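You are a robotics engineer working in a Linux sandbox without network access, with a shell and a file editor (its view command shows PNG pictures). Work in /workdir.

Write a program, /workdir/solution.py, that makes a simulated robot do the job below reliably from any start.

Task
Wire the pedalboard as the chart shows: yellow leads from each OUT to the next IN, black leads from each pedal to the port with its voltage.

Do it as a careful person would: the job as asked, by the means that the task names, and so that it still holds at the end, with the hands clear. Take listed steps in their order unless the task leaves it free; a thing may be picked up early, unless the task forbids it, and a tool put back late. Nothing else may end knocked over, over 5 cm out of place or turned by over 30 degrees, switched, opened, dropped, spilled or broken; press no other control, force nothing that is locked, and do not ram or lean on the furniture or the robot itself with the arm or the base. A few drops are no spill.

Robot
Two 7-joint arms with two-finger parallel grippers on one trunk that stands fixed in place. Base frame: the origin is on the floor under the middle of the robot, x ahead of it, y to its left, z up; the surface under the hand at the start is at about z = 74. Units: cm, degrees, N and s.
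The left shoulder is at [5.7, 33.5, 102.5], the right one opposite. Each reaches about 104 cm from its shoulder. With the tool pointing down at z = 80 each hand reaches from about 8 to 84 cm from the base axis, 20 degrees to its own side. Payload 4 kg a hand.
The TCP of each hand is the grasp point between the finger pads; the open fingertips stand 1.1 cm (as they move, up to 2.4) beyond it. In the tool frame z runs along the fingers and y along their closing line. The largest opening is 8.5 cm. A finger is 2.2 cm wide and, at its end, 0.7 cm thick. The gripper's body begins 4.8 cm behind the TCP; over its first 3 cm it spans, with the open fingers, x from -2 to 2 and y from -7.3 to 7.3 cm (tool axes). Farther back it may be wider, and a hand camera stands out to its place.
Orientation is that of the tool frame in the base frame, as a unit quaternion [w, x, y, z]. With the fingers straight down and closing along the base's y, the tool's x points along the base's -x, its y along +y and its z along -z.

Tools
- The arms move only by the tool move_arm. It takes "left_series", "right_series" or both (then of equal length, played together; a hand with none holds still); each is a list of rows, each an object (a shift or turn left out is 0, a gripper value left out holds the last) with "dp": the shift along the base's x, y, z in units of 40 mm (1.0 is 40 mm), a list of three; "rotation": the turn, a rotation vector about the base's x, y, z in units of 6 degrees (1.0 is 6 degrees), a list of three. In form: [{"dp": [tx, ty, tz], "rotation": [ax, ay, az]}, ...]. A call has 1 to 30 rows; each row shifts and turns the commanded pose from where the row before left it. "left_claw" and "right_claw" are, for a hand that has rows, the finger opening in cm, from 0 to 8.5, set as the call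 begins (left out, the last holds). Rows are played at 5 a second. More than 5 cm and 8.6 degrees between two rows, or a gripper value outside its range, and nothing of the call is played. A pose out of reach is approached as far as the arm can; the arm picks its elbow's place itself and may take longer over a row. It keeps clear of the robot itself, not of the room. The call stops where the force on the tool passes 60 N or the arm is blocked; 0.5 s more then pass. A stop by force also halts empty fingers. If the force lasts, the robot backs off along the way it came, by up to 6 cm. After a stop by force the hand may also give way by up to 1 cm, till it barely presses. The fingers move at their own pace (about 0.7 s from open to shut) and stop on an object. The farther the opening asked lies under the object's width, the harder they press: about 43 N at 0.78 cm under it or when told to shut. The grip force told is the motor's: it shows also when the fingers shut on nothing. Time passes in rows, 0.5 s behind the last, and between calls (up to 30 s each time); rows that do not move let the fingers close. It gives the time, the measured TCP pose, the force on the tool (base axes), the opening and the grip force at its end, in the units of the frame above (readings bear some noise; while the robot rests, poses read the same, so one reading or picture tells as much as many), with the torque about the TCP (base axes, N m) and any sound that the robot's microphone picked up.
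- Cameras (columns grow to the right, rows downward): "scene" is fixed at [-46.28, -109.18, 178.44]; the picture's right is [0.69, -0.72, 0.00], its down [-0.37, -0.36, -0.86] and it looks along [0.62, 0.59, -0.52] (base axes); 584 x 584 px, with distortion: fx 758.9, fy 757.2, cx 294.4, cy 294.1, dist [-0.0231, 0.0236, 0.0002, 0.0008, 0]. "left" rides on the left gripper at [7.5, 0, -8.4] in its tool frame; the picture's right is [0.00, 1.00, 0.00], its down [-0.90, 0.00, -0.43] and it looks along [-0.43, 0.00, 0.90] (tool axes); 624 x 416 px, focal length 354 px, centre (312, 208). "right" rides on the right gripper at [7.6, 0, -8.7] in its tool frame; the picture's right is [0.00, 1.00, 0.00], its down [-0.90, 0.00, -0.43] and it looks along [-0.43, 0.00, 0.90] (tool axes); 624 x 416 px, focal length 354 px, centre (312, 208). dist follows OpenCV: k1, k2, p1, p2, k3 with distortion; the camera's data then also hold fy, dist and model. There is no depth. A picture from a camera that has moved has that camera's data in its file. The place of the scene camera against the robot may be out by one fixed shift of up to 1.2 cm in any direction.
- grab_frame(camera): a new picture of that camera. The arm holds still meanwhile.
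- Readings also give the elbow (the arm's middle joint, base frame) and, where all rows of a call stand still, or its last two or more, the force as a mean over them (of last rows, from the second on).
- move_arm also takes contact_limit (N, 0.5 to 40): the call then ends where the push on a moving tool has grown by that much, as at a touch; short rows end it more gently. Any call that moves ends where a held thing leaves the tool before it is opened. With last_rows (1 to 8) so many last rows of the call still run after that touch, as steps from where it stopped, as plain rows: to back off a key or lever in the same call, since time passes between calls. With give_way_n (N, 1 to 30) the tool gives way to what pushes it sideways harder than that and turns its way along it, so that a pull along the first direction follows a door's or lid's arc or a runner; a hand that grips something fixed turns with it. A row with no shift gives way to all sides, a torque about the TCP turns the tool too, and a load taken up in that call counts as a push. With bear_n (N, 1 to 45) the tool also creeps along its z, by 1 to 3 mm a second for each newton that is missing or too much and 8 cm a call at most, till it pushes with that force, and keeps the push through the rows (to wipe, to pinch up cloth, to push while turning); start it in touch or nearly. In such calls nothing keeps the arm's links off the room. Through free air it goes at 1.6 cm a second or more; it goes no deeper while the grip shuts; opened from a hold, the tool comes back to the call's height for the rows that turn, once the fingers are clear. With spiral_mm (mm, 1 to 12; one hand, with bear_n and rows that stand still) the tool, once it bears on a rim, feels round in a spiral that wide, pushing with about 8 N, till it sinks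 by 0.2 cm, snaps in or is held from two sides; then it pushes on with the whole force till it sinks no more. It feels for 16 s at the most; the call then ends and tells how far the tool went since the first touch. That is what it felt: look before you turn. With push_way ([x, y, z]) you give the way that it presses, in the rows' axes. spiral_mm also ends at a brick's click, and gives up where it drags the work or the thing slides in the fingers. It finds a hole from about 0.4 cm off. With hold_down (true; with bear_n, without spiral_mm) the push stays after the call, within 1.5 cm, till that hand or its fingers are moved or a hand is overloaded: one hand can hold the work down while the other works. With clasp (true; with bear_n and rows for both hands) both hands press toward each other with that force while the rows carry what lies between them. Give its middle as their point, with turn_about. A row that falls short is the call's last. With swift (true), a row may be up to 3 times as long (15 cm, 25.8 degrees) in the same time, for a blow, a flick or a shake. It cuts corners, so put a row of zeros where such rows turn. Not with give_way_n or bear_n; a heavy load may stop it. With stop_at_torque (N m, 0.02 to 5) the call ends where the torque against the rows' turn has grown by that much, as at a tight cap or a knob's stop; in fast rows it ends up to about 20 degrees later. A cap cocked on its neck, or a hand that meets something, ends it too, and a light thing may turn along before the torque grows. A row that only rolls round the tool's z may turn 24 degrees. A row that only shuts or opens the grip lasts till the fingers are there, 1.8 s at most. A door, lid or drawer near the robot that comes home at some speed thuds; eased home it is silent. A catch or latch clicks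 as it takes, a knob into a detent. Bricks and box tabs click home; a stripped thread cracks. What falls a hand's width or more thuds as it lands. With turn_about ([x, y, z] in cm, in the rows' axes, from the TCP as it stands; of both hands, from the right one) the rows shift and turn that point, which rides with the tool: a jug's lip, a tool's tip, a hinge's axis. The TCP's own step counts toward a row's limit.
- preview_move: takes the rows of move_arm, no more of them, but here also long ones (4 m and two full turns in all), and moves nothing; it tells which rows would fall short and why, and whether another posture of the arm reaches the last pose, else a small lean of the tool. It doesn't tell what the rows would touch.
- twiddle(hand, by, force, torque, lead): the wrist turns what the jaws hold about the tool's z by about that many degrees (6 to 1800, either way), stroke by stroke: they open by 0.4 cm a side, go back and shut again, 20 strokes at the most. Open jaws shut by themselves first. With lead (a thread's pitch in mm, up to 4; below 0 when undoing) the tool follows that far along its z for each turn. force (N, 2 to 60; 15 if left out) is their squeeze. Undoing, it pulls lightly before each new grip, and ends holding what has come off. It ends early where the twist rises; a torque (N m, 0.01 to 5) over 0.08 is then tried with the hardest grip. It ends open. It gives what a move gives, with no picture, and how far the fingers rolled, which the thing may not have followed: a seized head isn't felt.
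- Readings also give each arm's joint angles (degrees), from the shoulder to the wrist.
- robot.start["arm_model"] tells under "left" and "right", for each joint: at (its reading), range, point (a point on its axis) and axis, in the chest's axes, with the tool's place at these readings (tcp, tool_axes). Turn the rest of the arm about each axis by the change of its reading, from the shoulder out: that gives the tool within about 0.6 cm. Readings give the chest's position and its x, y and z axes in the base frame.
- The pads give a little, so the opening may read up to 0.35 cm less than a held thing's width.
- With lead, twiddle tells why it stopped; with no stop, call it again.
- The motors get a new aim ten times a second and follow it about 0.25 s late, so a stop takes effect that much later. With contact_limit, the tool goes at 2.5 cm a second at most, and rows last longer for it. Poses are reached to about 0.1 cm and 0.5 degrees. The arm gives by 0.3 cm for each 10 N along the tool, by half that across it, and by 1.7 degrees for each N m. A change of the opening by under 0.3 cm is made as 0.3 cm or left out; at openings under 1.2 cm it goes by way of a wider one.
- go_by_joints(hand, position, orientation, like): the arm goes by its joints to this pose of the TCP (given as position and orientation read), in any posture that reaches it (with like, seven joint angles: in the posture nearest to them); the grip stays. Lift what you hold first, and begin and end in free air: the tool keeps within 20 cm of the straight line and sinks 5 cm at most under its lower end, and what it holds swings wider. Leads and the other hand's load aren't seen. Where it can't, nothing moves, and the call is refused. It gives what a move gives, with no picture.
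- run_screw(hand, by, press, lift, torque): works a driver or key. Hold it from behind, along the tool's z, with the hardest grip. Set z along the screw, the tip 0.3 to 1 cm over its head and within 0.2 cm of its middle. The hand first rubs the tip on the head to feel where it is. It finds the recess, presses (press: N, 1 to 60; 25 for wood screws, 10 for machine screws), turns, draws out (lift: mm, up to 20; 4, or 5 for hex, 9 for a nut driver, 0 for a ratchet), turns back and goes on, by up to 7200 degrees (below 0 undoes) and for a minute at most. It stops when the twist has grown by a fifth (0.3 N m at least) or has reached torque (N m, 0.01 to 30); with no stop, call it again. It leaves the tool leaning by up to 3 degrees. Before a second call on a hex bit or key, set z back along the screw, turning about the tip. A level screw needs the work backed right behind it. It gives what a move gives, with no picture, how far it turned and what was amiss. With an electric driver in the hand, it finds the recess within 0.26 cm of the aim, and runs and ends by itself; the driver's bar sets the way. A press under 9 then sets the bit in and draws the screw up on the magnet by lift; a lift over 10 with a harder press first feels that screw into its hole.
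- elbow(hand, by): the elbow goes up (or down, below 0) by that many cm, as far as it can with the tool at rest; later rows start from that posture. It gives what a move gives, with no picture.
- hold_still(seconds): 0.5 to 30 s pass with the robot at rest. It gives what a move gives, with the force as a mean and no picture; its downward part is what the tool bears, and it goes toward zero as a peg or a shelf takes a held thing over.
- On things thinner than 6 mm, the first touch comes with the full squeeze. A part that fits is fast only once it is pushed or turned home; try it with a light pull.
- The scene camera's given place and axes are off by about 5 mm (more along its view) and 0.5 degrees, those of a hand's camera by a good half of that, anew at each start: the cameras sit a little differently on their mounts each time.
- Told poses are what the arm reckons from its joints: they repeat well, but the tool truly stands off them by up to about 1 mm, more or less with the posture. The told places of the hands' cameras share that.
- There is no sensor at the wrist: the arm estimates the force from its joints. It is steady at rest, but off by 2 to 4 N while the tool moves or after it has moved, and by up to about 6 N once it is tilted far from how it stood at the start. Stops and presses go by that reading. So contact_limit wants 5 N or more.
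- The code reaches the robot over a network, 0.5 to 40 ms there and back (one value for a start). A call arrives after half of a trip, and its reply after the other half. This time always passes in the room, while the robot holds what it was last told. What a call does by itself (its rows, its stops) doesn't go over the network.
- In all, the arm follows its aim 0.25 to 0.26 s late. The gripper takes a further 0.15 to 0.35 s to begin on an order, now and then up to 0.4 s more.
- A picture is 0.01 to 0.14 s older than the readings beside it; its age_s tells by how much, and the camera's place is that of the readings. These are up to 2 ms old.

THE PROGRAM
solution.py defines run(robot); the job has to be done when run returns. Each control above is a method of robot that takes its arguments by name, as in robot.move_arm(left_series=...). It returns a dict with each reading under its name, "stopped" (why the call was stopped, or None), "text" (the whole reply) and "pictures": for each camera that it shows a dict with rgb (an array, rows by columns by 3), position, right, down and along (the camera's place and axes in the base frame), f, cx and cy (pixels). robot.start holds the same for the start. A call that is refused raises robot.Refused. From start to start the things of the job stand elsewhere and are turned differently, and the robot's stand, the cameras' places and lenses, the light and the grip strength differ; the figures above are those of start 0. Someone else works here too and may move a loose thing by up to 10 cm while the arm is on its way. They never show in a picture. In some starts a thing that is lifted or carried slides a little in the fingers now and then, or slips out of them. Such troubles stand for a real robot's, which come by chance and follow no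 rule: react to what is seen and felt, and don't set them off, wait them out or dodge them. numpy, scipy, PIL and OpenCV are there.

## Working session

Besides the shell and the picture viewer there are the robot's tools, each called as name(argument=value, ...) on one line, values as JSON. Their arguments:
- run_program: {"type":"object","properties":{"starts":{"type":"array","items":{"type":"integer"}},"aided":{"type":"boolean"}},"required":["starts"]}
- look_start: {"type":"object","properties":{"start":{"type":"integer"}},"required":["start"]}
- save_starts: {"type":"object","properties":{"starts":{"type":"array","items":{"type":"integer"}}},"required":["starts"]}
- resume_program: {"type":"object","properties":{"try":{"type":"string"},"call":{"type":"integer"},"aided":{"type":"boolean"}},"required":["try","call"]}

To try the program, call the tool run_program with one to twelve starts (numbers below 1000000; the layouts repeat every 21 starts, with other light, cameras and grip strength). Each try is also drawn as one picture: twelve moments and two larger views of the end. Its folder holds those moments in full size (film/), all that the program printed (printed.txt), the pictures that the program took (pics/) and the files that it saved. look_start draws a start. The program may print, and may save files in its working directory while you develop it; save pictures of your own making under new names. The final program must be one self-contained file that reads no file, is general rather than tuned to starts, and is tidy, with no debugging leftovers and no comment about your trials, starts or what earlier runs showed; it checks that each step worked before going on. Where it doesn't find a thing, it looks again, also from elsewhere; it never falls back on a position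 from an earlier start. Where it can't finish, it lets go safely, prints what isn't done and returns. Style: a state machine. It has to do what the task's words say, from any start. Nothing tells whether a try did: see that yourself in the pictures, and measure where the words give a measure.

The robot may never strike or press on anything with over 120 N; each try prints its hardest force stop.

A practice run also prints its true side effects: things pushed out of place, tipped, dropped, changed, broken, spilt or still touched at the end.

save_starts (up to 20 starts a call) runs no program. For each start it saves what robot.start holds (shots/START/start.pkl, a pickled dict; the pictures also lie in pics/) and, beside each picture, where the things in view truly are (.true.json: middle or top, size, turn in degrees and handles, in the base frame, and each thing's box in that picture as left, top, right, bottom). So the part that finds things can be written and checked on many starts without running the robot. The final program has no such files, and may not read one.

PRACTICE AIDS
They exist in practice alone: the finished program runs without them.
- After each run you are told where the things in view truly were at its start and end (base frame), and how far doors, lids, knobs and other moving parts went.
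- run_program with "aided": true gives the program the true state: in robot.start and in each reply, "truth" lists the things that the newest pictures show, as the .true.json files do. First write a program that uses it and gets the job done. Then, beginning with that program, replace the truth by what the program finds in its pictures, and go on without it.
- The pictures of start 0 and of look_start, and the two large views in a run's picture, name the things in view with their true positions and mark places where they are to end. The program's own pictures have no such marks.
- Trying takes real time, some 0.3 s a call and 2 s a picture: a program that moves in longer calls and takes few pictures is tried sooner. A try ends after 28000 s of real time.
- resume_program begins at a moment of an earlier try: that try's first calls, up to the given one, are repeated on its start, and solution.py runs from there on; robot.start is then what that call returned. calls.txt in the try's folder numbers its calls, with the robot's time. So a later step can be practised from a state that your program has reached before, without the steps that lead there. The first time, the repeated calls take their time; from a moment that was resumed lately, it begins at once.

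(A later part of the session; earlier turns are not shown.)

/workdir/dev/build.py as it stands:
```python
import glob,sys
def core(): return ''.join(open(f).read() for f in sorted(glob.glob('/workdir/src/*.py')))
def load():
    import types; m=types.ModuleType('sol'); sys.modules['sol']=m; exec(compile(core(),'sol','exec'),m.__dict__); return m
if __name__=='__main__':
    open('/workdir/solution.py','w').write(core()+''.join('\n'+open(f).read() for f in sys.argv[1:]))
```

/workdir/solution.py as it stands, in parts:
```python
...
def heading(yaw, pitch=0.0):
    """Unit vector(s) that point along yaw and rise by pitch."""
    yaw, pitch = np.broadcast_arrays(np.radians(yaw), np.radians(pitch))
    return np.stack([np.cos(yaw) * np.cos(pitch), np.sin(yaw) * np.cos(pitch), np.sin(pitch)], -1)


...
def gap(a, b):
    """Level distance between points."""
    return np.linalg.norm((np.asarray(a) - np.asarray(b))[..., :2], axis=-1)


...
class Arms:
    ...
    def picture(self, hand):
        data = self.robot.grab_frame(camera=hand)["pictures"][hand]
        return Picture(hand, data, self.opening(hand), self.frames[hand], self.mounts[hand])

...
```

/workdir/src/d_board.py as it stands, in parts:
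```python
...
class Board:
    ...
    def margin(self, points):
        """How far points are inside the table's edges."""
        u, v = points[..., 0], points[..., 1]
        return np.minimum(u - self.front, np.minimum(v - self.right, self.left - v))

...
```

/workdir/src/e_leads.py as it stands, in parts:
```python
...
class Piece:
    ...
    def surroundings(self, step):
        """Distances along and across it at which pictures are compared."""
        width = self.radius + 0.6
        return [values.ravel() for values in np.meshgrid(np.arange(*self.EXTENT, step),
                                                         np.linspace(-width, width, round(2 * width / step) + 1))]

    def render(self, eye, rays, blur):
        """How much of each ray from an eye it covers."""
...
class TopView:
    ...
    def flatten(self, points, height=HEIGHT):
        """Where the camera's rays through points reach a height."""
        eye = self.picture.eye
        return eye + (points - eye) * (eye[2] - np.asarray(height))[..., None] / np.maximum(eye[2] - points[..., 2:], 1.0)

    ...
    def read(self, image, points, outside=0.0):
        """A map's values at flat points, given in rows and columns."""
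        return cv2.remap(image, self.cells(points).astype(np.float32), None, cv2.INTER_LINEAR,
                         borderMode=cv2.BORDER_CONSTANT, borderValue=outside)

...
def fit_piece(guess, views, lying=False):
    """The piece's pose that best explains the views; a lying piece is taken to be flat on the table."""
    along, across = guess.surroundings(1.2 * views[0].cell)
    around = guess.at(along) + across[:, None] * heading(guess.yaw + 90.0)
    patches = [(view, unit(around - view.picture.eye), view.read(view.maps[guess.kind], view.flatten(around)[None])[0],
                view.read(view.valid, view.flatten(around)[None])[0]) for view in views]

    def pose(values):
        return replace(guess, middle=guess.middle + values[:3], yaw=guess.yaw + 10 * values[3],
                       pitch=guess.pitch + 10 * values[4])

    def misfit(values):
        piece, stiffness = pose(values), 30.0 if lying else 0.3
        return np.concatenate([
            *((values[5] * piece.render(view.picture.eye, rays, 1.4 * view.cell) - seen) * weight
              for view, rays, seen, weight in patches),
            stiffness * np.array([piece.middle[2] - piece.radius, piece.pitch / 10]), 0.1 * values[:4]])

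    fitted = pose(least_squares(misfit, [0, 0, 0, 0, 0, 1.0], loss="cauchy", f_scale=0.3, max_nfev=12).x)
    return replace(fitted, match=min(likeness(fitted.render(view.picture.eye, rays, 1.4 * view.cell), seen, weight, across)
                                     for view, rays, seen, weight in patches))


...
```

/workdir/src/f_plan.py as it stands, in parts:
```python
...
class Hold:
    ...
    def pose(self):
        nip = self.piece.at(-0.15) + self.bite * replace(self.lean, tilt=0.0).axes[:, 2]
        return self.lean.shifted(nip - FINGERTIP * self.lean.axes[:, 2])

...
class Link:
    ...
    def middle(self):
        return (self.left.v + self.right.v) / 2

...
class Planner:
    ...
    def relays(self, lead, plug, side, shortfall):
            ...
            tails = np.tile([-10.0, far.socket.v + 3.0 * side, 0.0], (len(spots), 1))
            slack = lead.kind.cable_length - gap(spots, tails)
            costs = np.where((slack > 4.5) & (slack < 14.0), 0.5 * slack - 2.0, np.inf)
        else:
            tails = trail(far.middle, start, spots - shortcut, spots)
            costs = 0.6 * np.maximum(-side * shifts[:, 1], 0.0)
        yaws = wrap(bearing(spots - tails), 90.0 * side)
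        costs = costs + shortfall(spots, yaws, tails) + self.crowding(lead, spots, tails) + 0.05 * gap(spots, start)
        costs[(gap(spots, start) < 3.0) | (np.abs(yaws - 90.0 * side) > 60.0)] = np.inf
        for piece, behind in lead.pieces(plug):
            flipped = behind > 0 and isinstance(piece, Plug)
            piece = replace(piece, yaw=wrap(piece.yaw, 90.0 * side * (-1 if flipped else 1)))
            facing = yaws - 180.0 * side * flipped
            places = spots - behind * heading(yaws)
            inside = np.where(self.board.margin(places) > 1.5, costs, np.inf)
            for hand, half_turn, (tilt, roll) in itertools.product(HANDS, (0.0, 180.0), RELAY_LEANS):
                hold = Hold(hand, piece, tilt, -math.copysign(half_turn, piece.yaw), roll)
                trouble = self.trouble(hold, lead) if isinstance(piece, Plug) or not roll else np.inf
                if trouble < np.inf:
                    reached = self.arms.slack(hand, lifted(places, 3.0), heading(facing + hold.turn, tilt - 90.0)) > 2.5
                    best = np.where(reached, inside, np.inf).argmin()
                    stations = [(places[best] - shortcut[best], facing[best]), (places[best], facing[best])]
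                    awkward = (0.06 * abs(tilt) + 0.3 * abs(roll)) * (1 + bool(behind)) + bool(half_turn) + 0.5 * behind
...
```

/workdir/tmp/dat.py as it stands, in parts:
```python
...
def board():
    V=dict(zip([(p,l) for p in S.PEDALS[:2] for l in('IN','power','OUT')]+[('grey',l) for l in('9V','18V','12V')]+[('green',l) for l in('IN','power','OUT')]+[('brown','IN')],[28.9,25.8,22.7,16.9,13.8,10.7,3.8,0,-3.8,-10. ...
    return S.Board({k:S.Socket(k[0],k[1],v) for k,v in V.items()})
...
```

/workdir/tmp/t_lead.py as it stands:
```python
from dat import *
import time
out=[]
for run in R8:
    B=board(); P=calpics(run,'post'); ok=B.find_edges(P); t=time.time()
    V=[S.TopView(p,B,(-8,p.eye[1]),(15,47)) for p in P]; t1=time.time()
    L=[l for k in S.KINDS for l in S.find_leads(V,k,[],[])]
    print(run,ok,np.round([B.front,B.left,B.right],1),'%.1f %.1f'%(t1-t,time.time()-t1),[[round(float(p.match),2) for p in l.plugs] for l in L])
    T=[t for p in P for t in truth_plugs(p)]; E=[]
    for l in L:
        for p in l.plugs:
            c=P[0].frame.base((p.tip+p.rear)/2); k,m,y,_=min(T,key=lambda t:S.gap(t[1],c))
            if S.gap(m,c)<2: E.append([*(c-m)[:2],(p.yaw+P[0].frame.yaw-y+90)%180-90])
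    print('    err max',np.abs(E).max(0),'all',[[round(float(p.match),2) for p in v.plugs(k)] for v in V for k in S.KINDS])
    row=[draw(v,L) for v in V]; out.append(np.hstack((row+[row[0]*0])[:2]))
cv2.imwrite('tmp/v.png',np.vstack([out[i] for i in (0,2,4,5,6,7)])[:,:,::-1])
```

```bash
        self.arms.move({hand: [self.arms.rest(hand)] for hand in HANDS})
        if not self.links:
            print("Not done: the board, its sockets or the chart could not be read; nothing was wired.")
        for link in self.open_links:
            print(f"Not done: {link}.")
        return State.DONE


def run(robot):
    Job(robot).run()
E
sed -i 's/^def read_chart(picture)/def chart_row(picture)/' src/d_board.py
python3 - <<'E'
s=open('/workdir/src/d_board.py').read()
s=s.replace('''        self.front = self.right = self.left = None
''','''        self.front = self.right = self.left = None
        self.edges_known = False
''').replace('''        return self.front < -14.0 and self.left - self.right > 90.0''','''        self.edges_known = self.front < -14.0 and self.left - self.right > 90.0
        return self.edges_known''')
open('/workdir/src/d_board.py','w').write(s)
E
cat > dev/spy.py <<'E'

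import pickle as _pickle, time as _time, traceback as _tb
_LOG = open('log.txt', 'a', buffering=1)
def log(*a): print(*a, file=_LOG)
np.set_printoptions(suppress=True, linewidth=250, precision=2)
class Spy:
    """Development wrapper: logs calls and saves pictures."""
    def __init__(s, robot):
        s.r = robot; s.start = robot.start; s.Refused = robot.Refused; s.n = 0; s.c = 0; s.last = dict(robot.start); s.arms = None; s.tag = ''
    def __getattr__(s, name):
        def call(**kw):
            try: rep = getattr(s.r, name)(**kw)
            except s.Refused as e: log('   REFUSED', name, str(e)[:200]); s.c += 1; raise
            s.c += 1
            if name == 'preview_move':
                if 'fall short' in rep['text']: log('   #%d preview:' % s.c, rep['text'][:230].replace('\n', ' '))
                return rep
            s.last.update(rep)
            if name == 'grab_frame':
                cam = kw['camera']; d = dict(rep['pictures'][cam]); d.update(cam=cam, tag=s.tag, call=s.c, truth=rep.get('truth'), reading={k: v for k, v in s.last.items() if k.startswith(('left_', 'right_'))})
                if s.arms and cam != 'scene':
                    f = s.arms.frames[cam]; d.update(frame=(f.origin.copy(), f.yaw), mount=s.arms.mounts[cam].copy())
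                _pickle.dump(d, open('p%03d.pkl' % s.n, 'wb')); log('   #%d pic %d %s %s' % (s.c, s.n, cam, s.tag), [l for l in rep['text'].split('\n') if l.startswith('heard')] or ''); s.n += 1
                return rep
            out = '   #%d t=%.1f %s' % (s.c, rep['time'], name[:4])
            for h in HANDS:
                if h + '_series' in kw or kw.get('hand') == h:
                    w, x, y, z = rep[h + '_orientation']; f = s.arms.frames[h]
                    p = Pose.of(f.local(rep[h + '_position']), f.axes @ Rotation.from_quat([x, y, z, w]).as_matrix())
                    out += ' %s%s %s op%.2f F%s q%s' % (h[0], p.place.round(2), p.angles.round().astype(int), rep[h + '_opening'], np.round(np.array(rep[h + '_force']) @ f.axes.T).astype(int), np.round(rep[h + '_joint angles']).astype(int))
            extra = [l for l in rep['text'].split('\n') if not l.startswith(('left_', 'right_', 'chest', 'time', 'stopped', 'stops so far'))]
            log('   ' + ' '.join(out.split()).replace('[ ', '['), {k: v for k, v in kw.items() if k in ('contact_limit', 'bear_n', 'by')} or '', ('STOP ' + rep['stopped'])[:150] if rep['stopped'] else '', extra or '')
            return rep
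        return call
def _pc(p): return '%s(%s y%.0f p%.0f m%.2f)' % (type(p).__name__ if not getattr(p, 'socket', None) else str(p.socket), ' '.join('%.2f' % x for x in p.middle), p.yaw, p.pitch, p.match)
def _mv(m): return '%s %s %s tilt%.0f turn%.0f roll%.0f -> %s %s' % (m.hold.hand, m.hold.piece.kind.name, _pc(m.hold.piece), m.hold.tilt, m.hold.turn, m.hold.roll, m.socket or 'lay', ' '.join('(%.0f %.0f y%.0f)' % (p[0], p[1], y) for p, y in m.stations))
def _dump(job):
    P = lambda p: dict(kind=p.kind.name, middle=p.middle, yaw=p.yaw, pitch=p.pitch, match=p.match, socket=p.socket and (p.socket.box, p.socket.label))
    return dict(sockets={k: (s.label, s.v) for k, s in job.sockets.items()} if job.sockets else None, edges=job.board and (job.board.front, job.board.left, job.board.right), seated=[(s.box, s.label) for s in job.seated],
                leads=job.planner and [dict(plugs=[P(p) for p in l.plugs], course=l.course) for l in job.planner.leads], frames={h: (f.origin, f.yaw) for h, f in job.arms.frames.items()}, mounts=job.arms.mounts,
                shoulders=job.arms.shoulders, n=job.arms.robot.n, call=job.arms.robot.c, tried=[job.links.index(l) for l in job.tried])
class DevJob(Job):
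    surveys = 0
    def step(self, state):
        spy = self.arms.robot; spy.tag = state.name; nb = len(self.setbacks); t = _time.process_time()
        if state in (State.INSERT, State.CARRY) and self.move.socket and DEV_PICS: self.arms.picture(self.move.hold.hand)
        if _time.time() - T0 > DEV_LIMIT and state is State.PLAN: log('TIME LIMIT'); print('DEV TIME LIMIT'); return State.FINISH
        nxt = super().step(state)
        log('%s -> %s cpu %.1f %s' % (state.name, nxt.name, _time.process_time() - t, 'SETBACK' if len(self.setbacks) > nb else ''))
        if state is State.READ_SOCKETS and self.sockets: log('sockets', [(s.label, round(float(s.v), 2)) for s in self.sockets.values()], self.arms.frames, self.arms.mounts)
        if state is State.SURVEY and self.planner:
            log('S%d edges %s ok=%s' % (self.surveys, np.round([self.board.front, self.board.left, self.board.right], 1), self.is_as_expected(self.planner.leads)))
            for l in self.planner.leads:
                if len(l.sockets) < 2: log('     ', l.kind.name, *map(_pc, l.plugs))
            _pickle.dump(_dump(self), open('s%03d.pkl' % self.surveys, 'wb')); self.surveys += 1
        if state is State.PLAN and nxt is State.LOOK: log('MOVE %d' % len(self.tried), _mv(self.move))
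        if state is State.LOOK: log('   seen', _pc(self.move.hold.piece))
        return nxt
DEV_PICS, DEV_LIMIT, T0 = True, 1500, _time.time()
def run(robot):
    spy = Spy(robot); job = DevJob(spy); spy.arms = job.arms
    try: job.run()
    except Exception: log(_tb.format_exc()); print(_tb.format_exc()[-600:])
    print('moves', len(job.tried), 'setbacks', len(job.setbacks), 'seated', len(job.seated), 'sim %.0f' % spy.last['time'], 'wall %.0f' % (_time.time() - T0))
E
cat > tmp/t_plan.py <<'E'
from dat import *
import time,types
st=pickle.load(open('shots/1/start.pkl','rb'))
def mv(m): p=m.hold.piece; return '%s %s %s %s y%.0f tilt%.0f turn%.0f roll%.0f -> %s %s' % (m.hold.hand, p.kind.name, type(p).__name__,p.middle.round(1),p.yaw, m.hold.tilt, m.hold.turn, m.hold.roll, m.socket or 'lay', ' '.join('(%.0f %.0f y%.0f)' % (p[0], p[1], y) for p, y in m.stations))
def sockets():
    B=board(); d=dict(B.sockets)
    for p,v in zip(S.PEDALS,('9V','12V','18V')): d[p,'power']=S.Socket(p,v,d[p,'power'].v)
    return d
if __name__=='__main__':
  for run in R8:
    so=sockets(); B=S.Board(so); P=calpics(run,'post'); B.find_edges(P); B.right=-62
    V=[S.TopView(p,B,(-8,p.eye[1]),(15,47)) for p in P]
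    L=[l for k in S.KINDS for l in S.find_leads(V,k,[],[])]
    A=S.Arms(types.SimpleNamespace(start=st)); F,M=pickle.load(open(f'/workdir/runs/{run}/cal.pkl','rb')); A.frames={h:S.Frame(*F[h]) for h in F}
    links=S.list_links(so,['red','blue','green','brown']); pl=S.Planner(A,B,L,[]); t=time.time()
    print(run); ms=list(pl.moves(links,True)); last=None
    for i,m in enumerate(ms):
        if i%5==0 and i<=25: print('   ',mv(m))
    print('   %.1f s'%(time.time()-t),len(ms))
  print([str(l) for l in links])
E
python3 tmp/t_plan.py
```

```text
008_start1
    right black Plug [-16.  -48.7   0.5] y-111 tilt0 turn0 roll0 -> lay (-16 -53 y-105) (-16 -53 y-105)
    left yellow Plug [-3.8 40.3  0.7] y73 tilt0 turn-0 roll0 -> lay (-12 52 y99) (-12 54 y99)
    right black Plug [-15.9 -40.8   0.5] y-87 tilt0 turn0 roll0 -> lay (-10 -53 y-89) (-10 -53 y-89)
    left yellow Plug [-3.4 28.4  3.4] y87 tilt0 turn-0 roll0 -> lay (-11 16 y78) (-11 -1 y78)
    right yellow Plug [-9.2  6.5  0.7] y-82 tilt12 turn0 roll0 -> green IN (-15 -4 y-90) (-15 -4 y-90) (-8 -11 y0) (-6 -11 y0)
    right yellow Plug [-9.2  6.5  0.7] y-82 tilt12 turn0 roll0 -> green IN (-18 -4 y-90) (-18 -4 y-90) (-8 -11 y0) (-6 -11 y0)
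   1.3 s 40
008_start4
    right black Plug [-12.4 -48.6   0.5] y-103 tilt0 turn0 roll0 -> lay (-15 -53 y-107) (-15 -53 y-107)
    right black Plug [ -4.6 -44.6   0.5] y-82 tilt0 turn0 roll0 -> lay (-7 -54 y-88) (-7 -54 y-88)
    right yellow Plug [-11.5   7.5   0.7] y-91 tilt0 turn0 roll0 -> lay (-10 -5 y-90) (-10 -58 y-90)
    left yellow Plug [-7.1  8.   0.7] y-97 tilt28 turn0 roll0 -> green IN (-15 -2 y-90) (-15 -4 y-90) (-8 -11 y0) (-6 -11 y0)
    left yellow Plug [-7.1  8.   0.7] y-97 tilt28 turn0 roll0 -> green IN (-10 -2 y-90) (-10 -4 y-90) (-8 -11 y0) (-6 -11 y0)
    left yellow Plug [-7.1  8.   0.7] y-97 tilt12 turn0 roll0 -> lay (-9 2 y-99) (-9 2 y-99)
   1.1 s 35
008_start6
    left black Piece [ -6.4 -35.9   0.2] y-82 tilt24 turn0 roll0 -> lay (-10 -39 y-98) (-10 -39 y-98)
    left yellow Piece [-10.9  11.7   0.3] y-94 tilt24 turn0 roll0 -> lay (-12 -0 y-90) (-12 -46 y-90)
    left yellow Piece [-2.9 35.1  0.3] y-94 tilt0 turn0 roll0 -> lay (-4 34 y-97) (-4 34 y-97)
    left yellow Piece [-2.9 35.1  0.3] y-94 tilt12 turn0 roll0 -> lay (-4 34 y-97) (-4 34 y-97)
    left yellow Piece [-3.  33.1  0.3] y-97 tilt-24 turn180 roll0 -> lay (-4 32 y-97) (-4 32 y-97)
    left yellow Plug [-3.1 39.4  0.7] y92 tilt-12 turn-0 roll0 -> lay (-3 38 y83) (-3 38 y83)
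   0.6 s 30
008_start9
    right black Plug [ -5.8 -44.5   0.5] y-90 tilt0 turn0 roll0 -> lay (-16 -54 y-104) (-16 -54 y-104)
    right yellow Plug [-7.9  4.1  0.7] y-99 tilt-12 turn0 roll0 -> lay (-16 -8 y-94) (-16 -58 y-94)
    left yellow Plug [-11.8   4.5   0.7] y-89 tilt20 turn0 roll0 -> green IN (-14 -4 y-90) (-14 -4 y-90) (-8 -11 y0) (-6 -11 y0)
    left yellow Plug [-11.8   4.5   0.7] y-89 tilt20 turn0 roll0 -> green IN (-9 -4 y-90) (-9 -4 y-90) (-8 -11 y0) (-6 -11 y0)
    left yellow Plug [-11.8   4.5   0.7] y-89 tilt28 turn0 roll0 -> green IN (-12 -4 y-90) (-12 -4 y-90) (-8 -11 y0) (-6 -11 y0)
    left yellow Plug [-11.8   4.5   0.7] y-89 tilt28 turn0 roll0 -> green IN (-8 -4 y-90) (-8 -4 y-90) (-8 -11 y0) (-6 -11 y0)
   0.9 s 30
008_start11
    right black Plug [  0.4 -46.8   0.5] y-78 tilt0 turn0 roll0 -> lay (-16 -58 y-104) (-16 -58 y-104)
    left yellow Plug [-6.3 42.8  0.7] y92 tilt0 turn-0 roll0 -> lay (-12 54 y100) (-12 54 y100)
    right black Plug [ -5.3 -32.3   0.5] y-81 tilt0 turn0 roll12 -> lay (-9 -44 y-90) (-9 -54 y-90)
    right yellow Plug [-3.9  0.7  0.7] y-90 tilt0 turn0 roll12 -> lay (-12 -11 y-93) (-12 -54 y-93)
    left yellow Plug [-12.9   7.7   0.7] y-92 tilt20 turn0 roll0 -> green IN (-15 -2 y-90) (-15 -4 y-90) (-8 -11 y0) (-6 -11 y0)
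    left yellow Plug [-12.9   7.7   0.7] y-92 tilt20 turn0 roll0 -> green IN (-10 -2 y-90) (-10 -4 y-90) (-8 -11 y0) (-6 -11 y0)
   1.1 s 40
008_start14
    right black Plug [ -8.6 -50.2   0.5] y-98 tilt0 turn0 roll0 -> lay (-7 -54 y-96) (-7 -54 y-96)
    left yellow Plug [-15.   45.4   0.7] y106 tilt0 turn-0 roll0 -> lay (-16 54 y107) (-16 54 y107)
    right black Plug [ -9.7 -42.3   0.5] y-98 tilt24 turn0 roll0 -> lay (-15 -53 y-103) (-15 -53 y-103)
    right yellow Plug [-12.8   3.4   0.7] y-91 tilt0 turn0 roll0 -> lay (-12 -9 y-91) (-12 -56 y-91)
    left yellow Plug [-6.7  4.8  0.7] y-93 tilt20 turn0 roll0 -> green IN (-15 -4 y-90) (-15 -4 y-90) (-8 -11 y0) (-6 -11 y0)
    left yellow Plug [-6.7  4.8  0.7] y-93 tilt20 turn0 roll0 -> green IN (-10 -4 y-90) (-10 -4 y-90) (-8 -11 y0) (-6 -11 y0)
   1.2 s 40
008_start15
    left yellow Plug [-3.8 46.1  0.7] y94 tilt0 turn-0 roll0 -> lay (-13 50 y110) (-13 50 y110)
    right black Piece [-10.8 -30.4   0.2] y-95 tilt0 turn0 roll0 -> lay (-9 -42 y-83) (-9 -47 y-83)
    right black Plug [ -6.8 -34.5   0.5] y-96 tilt-12 turn0 roll0 -> lay (-16 -47 y-104) (-16 -53 y-104)
    right yellow Plug [-6.3  2.8  0.7] y-94 tilt0 turn0 roll0 -> lay (-10 -9 y-93) (-10 -58 y-93)
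    right yellow Plug [-11.2   7.4   0.7] y-81 tilt12 turn0 roll0 -> green IN (-13 -3 y-90) (-13 -4 y-90) (-8 -11 y0) (-6 -11 y0)
    right yellow Plug [-11.2   7.4   0.7] y-81 tilt12 turn0 roll0 -> green IN (-9 -3 y-90) (-9 -4 y-90) (-8 -11 y0) (-6 -11 y0)
   1.2 s 40
008_start17
    right black Plug [-11.3 -45.5   0.5] y-89 tilt0 turn0 roll0 -> lay (-7 -53 y-84) (-7 -53 y-84)
    right black Plug [ -2.9 -40.4   0.5] y-89 tilt0 turn180 roll0 -> lay (-9 -52 y-97) (-9 -53 y-97)
    right black Plug [-18.1 -35.9   0.5] y-97 tilt0 turn0 roll0 -> lay (-16 -48 y-92) (-16 -58 y-92)
    right yellow Plug [-9.6  3.9  0.7] y-94 tilt0 turn0 roll0 -> lay (-9 -8 y-90) (-9 -54 y-90)
    left yellow Piece [ 0.2 35.6  0.3] y-101 tilt12 turn0 roll0 -> lay (-2 33 y-113) (-2 33 y-113)
    left yellow Plug [ 0.4 39.9  0.7] y85 tilt-12 turn-0 roll0 -> lay (-0 37 y67) (-0 37 y67)
   1.1 s 32
['yellow lead between blue OUT and green IN', 'yellow lead between red OUT and blue IN', 'black lead between red 9V and grey 9V', 'black lead between blue 12V and grey 12V', 'black lead between grey 18V and green 18V', 'yellow lead between green OUT and brown IN']
```

```bash
cd /workdir && python3 - <<'E'
s=open('src/e_leads.py').read()
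s=s.replace('''    def pose(values):
        return replace(guess, middle=guess.middle + values[:3], yaw=guess.yaw + 10 * values[3],
                       pitch=guess.pitch + 10 * values[4])

    def misfit(values):
        piece, stiffness = pose(values), 30.0 if lying else 0.3
        return np.concatenate([
            *((values[5] * piece.render(view.picture.eye, rays, 1.4 * view.cell) - seen) * weight
              for view, rays, seen, weight in patches),
            stiffness * np.array([piece.middle[2] - piece.radius, piece.pitch / 10]), 0.1 * values[:4]])

    fitted = pose(least_squares(misfit, [0, 0, 0, 0, 0, 1.0], loss="cauchy", f_scale=0.3, max_nfev=12).x)
''','''    def pose(values):
        rise, pitch = (0.0, 0.0) if lying else values[4:]
        return replace(guess, middle=guess.middle + [values[1], values[2], rise], yaw=guess.yaw + 10 * values[3],
                       pitch=guess.pitch + 10 * pitch)

    def misfit(values):
        piece = pose(values)
        return np.concatenate([*(((1 + values[0]) * piece.render(view.picture.eye, rays, 1.4 * view.cell) - seen) * weight
                                 for view, rays, seen, weight in patches), 0.1 * values])

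    fitted = pose(least_squares(misfit, np.zeros(4 if lying else 6), loss="cauchy", f_scale=0.3, max_nfev=12).x)
''').replace('''    along, across = guess.surroundings(1.2 * views[0].cell)
''','''    if lying:
        guess = replace(guess, middle=views[0].flatten(guess.middle, guess.radius), pitch=0.0)
    along, across = guess.surroundings(1.2 * views[0].cell)
''')
open('src/e_leads.py','w').write(s)
s=open('src/f_plan.py').read()
s=s.replace('''            facing = yaws - 180.0 * side * flipped
            places = spots - behind * heading(yaws)
''','''            straight = yaws if behind < 8.0 or far.socket else np.full(len(spots), 90.0 * side)
            facing, places = straight - 180.0 * side * flipped, spots - behind * heading(straight)
''').replace('''            inside = np.where(self.board.margin(places) > 1.5, costs, np.inf)''','''            inside = np.where((self.board.margin(places) > 1.5) & (gap(places, piece.middle) > 3.0), costs, np.inf)''').replace('''        costs[(gap(spots, start) < 3.0) | (np.abs(yaws - 90.0 * side) > 60.0)] = np.inf''','''        costs[np.abs(yaws - 90.0 * side) > 60.0] = np.inf''')
open('src/f_plan.py','w').write(s)
E
python3 tmp/t_lead.py | grep err | cut -c1-40; python3 tmp/t_plan.py | tail -18; python3 dev/build.py dev/spy.py; sed -i 's/DEV_LIMIT, T0 = True, 1500/DEV_LIMIT, T0 = True, 900/' solution.py
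```

```text
    err max [0.09 0.23 2.16] all [[0.98,
    err max [0.38 0.15 0.53] all [[0.98,
    err max [ 0.77  0.92 11.5 ] all [[0.
    err max [0.91 0.66 1.35] all [[0.98,
    err max [0.5  0.24 1.31] all [[0.98,
    err max [0.42 0.27 4.34] all [[0.98,
    err max [0.22 0.33 0.76] all [[0.99,
    err max [0.32 0.61 0.93] all [[0.98,
   1.1 s 40
008_start15
    left yellow Plug [-3.8 46.1  0.7] y94 tilt0 turn-0 roll0 -> lay (-13 50 y110) (-13 50 y110)
    right black Piece [-10.8 -30.4   0.2] y-95 tilt0 turn0 roll0 -> lay (-7 -42 y-90) (-7 -47 y-90)
    right black Plug [ -6.8 -34.5   0.5] y-96 tilt-12 turn0 roll0 -> lay (-16 -47 y-104) (-16 -53 y-104)
    right yellow Plug [-6.3  2.8  0.7] y-94 tilt0 turn0 roll0 -> lay (-10 -9 y-93) (-10 -58 y-93)
    right yellow Plug [-11.2   7.4   0.7] y-81 tilt12 turn0 roll0 -> green IN (-13 -3 y-90) (-13 -4 y-90) (-8 -11 y0) (-6 -11 y0)
    right yellow Plug [-11.2   7.4   0.7] y-81 tilt12 turn0 roll0 -> green IN (-9 -3 y-90) (-9 -4 y-90) (-8 -11 y0) (-6 -11 y0)
   1.1 s 40
008_start17
    right black Plug [-11.3 -45.5   0.5] y-89 tilt0 turn0 roll0 -> lay (-7 -53 y-84) (-7 -53 y-84)
    right black Plug [ -2.9 -40.4   0.5] y-89 tilt0 turn180 roll0 -> lay (-9 -52 y-97) (-9 -53 y-97)
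    right black Plug [-18.1 -35.9   0.5] y-97 tilt0 turn0 roll0 -> lay (-16 -48 y-92) (-16 -58 y-92)
    right yellow Plug [-9.6  3.9  0.7] y-94 tilt0 turn0 roll0 -> lay (-9 -8 y-90) (-9 -54 y-90)
    left yellow Piece [-0.2 33.6  0.3] y-101 tilt0 turn0 roll0 -> lay (-13 34 y-90) (-13 34 y-90)
    left yellow Piece [-0.2 33.6  0.3] y-101 tilt-12 turn180 roll0 -> lay (-13 34 y-90) (-13 34 y-90)
   1.0 s 40
['yellow lead between blue OUT and green IN', 'yellow lead between red OUT and blue IN', 'black lead between red 9V and grey 9V', 'black lead between blue 12V and grey 12V', 'black lead between grey 18V and green 18V', 'yellow lead between green OUT and brown IN']
```

run_program(starts=[1,4,9,6], aided=true)

```text
start 1: the program ran to its end; ended at 228 s after 125 calls; force stops 0; side effects: none; picture: runs/009_start1/film.png
truly, at the start (base frame, cm): patch lead middle [68.3, 5.5, 74.4]; patch plug middle [69.2, 22.9, 74.7], turned -3.0 degrees; patch plug middle [66.9, -11.7, 74.7], turned -8.0 degrees; patch lead middle [64.5, 16.8, 74.8]; patch plug middle [67.3, 33.8, 74.7], turned -15.0 degrees; patch plug middle [64.9, -0.6, 74.7], turned 7.0 degrees; patch lead middle [59.4, 15.2, 74.4]; patch plug middle [57.1, 32.4, 74.7], turned 8.0 degrees; patch plug middle [61.7, -2.0, 74.7], turned 8.0 degrees; power lead middle [60.8, -38.5, 74.3]; power plug middle [65.4, -20.5, 74.5], turned -15.0 degrees; power plug middle [54.8, -56.1, 74.5], turned -21.0 degrees; power lead middle [58.7, -29.2, 74.5]; power plug middle [56.5, -10.9, 74.5], turned 3.0 degrees; power plug middle [61.7, -47.5, 74.6], turned 6.0 degrees; power lead middle [57.3, -29.8, 74.3]
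truly, at the end (base frame, cm): patch lead middle [68.3, 5.5, 74.4]; patch plug middle [69.2, 22.9, 74.7], turned -3.0 degrees; patch plug middle [66.9, -11.7, 74.7], turned -8.0 degrees; patch lead middle [62.5, 30.3, 74.4]; patch plug middle [59.7, 47.5, 74.7], turned 11.0 degrees; patch plug middle [64.4, 13.1, 74.7], turned 5.0 degrees; patch lead middle [54.3, -13.3, 74.4]; patch plug middle [45.9, -9.2, 62.0], turned 50.0 degrees; patch plug middle [68.7, -18.1, 78.0], turned 91.0 degrees; power lead middle [59.6, -42.3, 74.3]; power plug middle [64.3, -24.5, 74.6], turned -20.0 degrees; power plug middle [55.4, -60.4, 74.6], turned -15.0 degrees; power lead middle [58.5, -29.3, 74.4]; power plug middle [56.3, -10.9, 74.6], turned 3.0 degrees; power plug middle [61.4, -47.6, 74.6], turned 10.0 degrees; power lead middle [60.9, -42.1, 74.4]
Not done: yellow lead between blue OUT and green IN.
Not done: yellow lead between red OUT and blue IN.
Not done: black lead between red 9V and grey 9V.
Not done: black lead between blue 12V and grey 12V.
Not done: black lead between grey 18V and green 18V.
Not done: yellow lead between green OUT and brown IN.
moves 6 setbacks 2 seated 0 sim 228 wall 483

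start 4: the program ran to its end; ended at 401 s after 248 calls; force stops 0; side effects: none; picture: runs/009_start4/film.png
truly, at the start (base frame, cm): patch lead middle [54.0, 14.7, 74.4]; patch plug middle [53.8, 32.1, 74.7], turned 1.0 degrees; patch plug middle [54.3, -2.6, 74.7], turned 1.0 degrees; patch lead middle [59.6, 16.3, 74.4]; patch plug middle [59.8, 33.7, 74.7], turned -1.0 degrees; patch plug middle [59.3, -1.0, 74.7], turned -1.0 degrees; patch lead middle [65.9, 16.7, 74.4]; patch plug middle [68.1, 33.9, 74.7], turned -7.0 degrees; patch plug middle [63.7, -0.5, 74.7], turned -7.0 degrees; power lead middle [55.6, -30.6, 74.3]; power plug middle [54.9, -12.0, 74.6], turned 2.0 degrees; power plug middle [56.2, -49.1, 74.6], turned 2.0 degrees; power lead middle [63.4, -38.1, 74.4]; power plug middle [67.8, -20.1, 74.5], turned -6.0 degrees; power plug middle [58.4, -56.0, 74.5], turned -13.0 degrees; power lead middle [63.6, -33.6, 74.3]
truly, at the end (base frame, cm): patch lead middle [60.5, 13.2, 76.7]; patch plug middle [70.2, 15.3, 78.1], turned -90.0 degrees; patch plug middle [70.2, 9.5, 78.1], turned 90.0 degrees; patch lead middle [59.0, -46.9, 74.5]; patch plug middle [59.3, -29.6, 74.7], turned -2.0 degrees; patch plug middle [58.9, -64.3, 74.7], turned 0.0 degrees; patch lead middle [62.8, -6.4, 77.2]; patch plug middle [70.2, 3.3, 78.1], turned -91.0 degrees; patch plug middle [70.2, -18.1, 78.1], turned 91.0 degrees; power lead middle [58.2, 7.1, 75.9]; power plug middle [69.2, 18.4, 78.1], turned -90.0 degrees; power plug middle [55.4, -10.6, 74.6], turned 1.0 degrees; power lead middle [61.7, -42.7, 74.4]; power plug middle [66.8, -24.9, 74.6], turned -15.0 degrees; power plug middle [55.9, -60.3, 74.6], turned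 -20.0 degrees; power lead middle [63.6, -43.3, 74.3]
DEV TIME LIMIT
Not done: black lead between red 9V and grey 9V.
Not done: black lead between blue 12V and grey 12V.
Not done: black lead between grey 18V and green 18V.
Not done: yellow lead between green OUT and brown IN.
moves 10 setbacks 1 seated 5 sim 401 wall 933

start 9: the program ran to its end; ended at 397 s after 244 calls; force stops 0; side effects: none; picture: runs/009_start9/film.png
truly, at the start (base frame, cm): patch lead middle [55.2, 28.3, 74.4]; patch plug middle [54.6, 45.6, 74.7], turned 2.0 degrees; patch plug middle [55.7, 11.0, 74.7], turned 2.0 degrees; patch lead middle [59.1, 22.9, 74.4]; patch plug middle [59.1, 40.3, 74.7], turned 0.0 degrees; patch plug middle [59.1, 5.5, 74.7], turned 0.0 degrees; patch lead middle [65.6, 22.3, 74.4]; patch plug middle [68.3, 39.4, 74.7], turned -9.0 degrees; patch plug middle [62.9, 5.2, 74.7], turned -9.0 degrees; power lead middle [64.0, -30.9, 74.4]; power plug middle [68.1, -12.8, 74.5], turned -11.0 degrees; power plug middle [60.3, -49.2, 74.5], turned -11.0 degrees; power lead middle [56.9, -15.4, 74.3]; power plug middle [53.8, 2.8, 74.6], turned 10.0 degrees; power plug middle [60.1, -33.8, 74.6], turned 10.0 degrees; power lead middle [64.4, -23.4, 74.3]
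truly, at the end (base frame, cm): patch lead middle [56.8, 23.5, 75.8]; patch plug middle [59.3, 35.1, 74.7], turned -43.0 degrees; patch plug middle [70.2, 19.5, 78.1], turned 90.0 degrees; patch lead middle [62.4, 2.7, 77.4]; patch plug middle [70.2, 13.3, 78.1], turned -90.0 degrees; patch plug middle [70.2, -8.1, 78.1], turned 90.0 degrees; patch lead middle [55.3, -40.3, 74.4]; patch plug middle [60.0, -23.7, 74.7], turned -19.0 degrees; patch plug middle [52.7, -57.5, 74.7], turned -6.0 degrees; power lead middle [62.7, -31.0, 74.4]; power plug middle [67.6, -13.4, 74.6], turned -23.0 degrees; power plug middle [60.2, -49.3, 74.6], turned -11.0 degrees; power lead middle [56.6, -15.5, 74.3]; power plug middle [53.7, 2.8, 74.6], turned 10.0 degrees; power plug middle [60.1, -33.8, 74.6], turned 13.0 degrees; power lead middle [60.9, -34.6, 74.4]
DEV TIME LIMIT
Not done: yellow lead between red OUT and blue IN.
Not done: black lead between red 9V and grey 9V.
Not done: black lead between blue 12V and grey 12V.
Not done: black lead between grey 18V and green 18V.
Not done: yellow lead between green OUT and brown IN.
moves 9 setbacks 2 seated 3 sim 397 wall 922

start 6: the program ran to its end; ended at 425 s after 260 calls; force stops 0; side effects: none; picture: runs/009_start6/film.png
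truly, at the start (base frame, cm): patch lead middle [26.6, 51.4, 74.4]; patch plug middle [14.7, 64.0, 74.7], turned 43.0 degrees; patch plug middle [38.5, 38.8, 74.7], turned 43.0 degrees; patch lead middle [33.6, 50.6, 74.4]; patch plug middle [21.5, 63.0, 74.7], turned 44.0 degrees; patch plug middle [45.8, 38.2, 74.7], turned 44.0 degrees; patch lead middle [37.0, 59.1, 74.4]; patch plug middle [24.4, 71.1, 74.7], turned 46.0 degrees; patch plug middle [49.5, 47.1, 74.7], turned 46.0 degrees; power lead middle [73.2, 17.9, 74.3]; power plug middle [60.3, 31.3, 74.6], turned 44.0 degrees; power plug middle [86.0, 4.5, 74.6], turned 44.0 degrees; power lead middle [57.9, 18.5, 74.3]; power plug middle [46.4, 33.1, 74.6], turned 39.0 degrees; power plug middle [69.9, 4.3, 74.6], turned 44.0 degrees; power lead middle [60.5, 16.6, 74.4]
truly, at the end (base frame, cm): patch lead middle [28.1, 53.8, 75.7]; patch plug middle [14.6, 63.0, 74.7], turned 41.0 degrees; patch plug middle [43.0, 56.4, 78.1], turned 135.0 degrees; patch lead middle [70.8, 6.3, 75.0]; patch plug middle [57.7, 17.5, 74.9], turned -131.0 degrees; patch plug middle [82.8, -6.2, 74.7], turned -137.0 degrees; patch lead middle [49.3, 39.0, 77.4]; patch plug middle [47.4, 52.0, 78.1], turned -45.0 degrees; patch plug middle [62.5, 36.9, 78.1], turned 135.0 degrees; power lead middle [73.7, 13.8, 74.3]; power plug middle [62.7, 28.8, 74.6], turned 36.0 degrees; power plug middle [84.5, -1.3, 74.6], turned 35.0 degrees; power lead middle [58.3, 18.1, 74.3]; power plug middle [47.0, 32.9, 74.6], turned 41.0 degrees; power plug middle [70.2, 3.8, 74.6], turned 45.0 degrees; power lead middle [60.1, 15.6, 74.4]
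DEV TIME LIMIT
Not done: yellow lead between red OUT and blue IN.
Not done: black lead between red 9V and grey 9V.
Not done: black lead between blue 12V and grey 12V.
Not done: black lead between grey 18V and green 18V.
Not done: yellow lead between green OUT and brown IN.
moves 13 setbacks 3 seated 3 sim 425 wall 919
```

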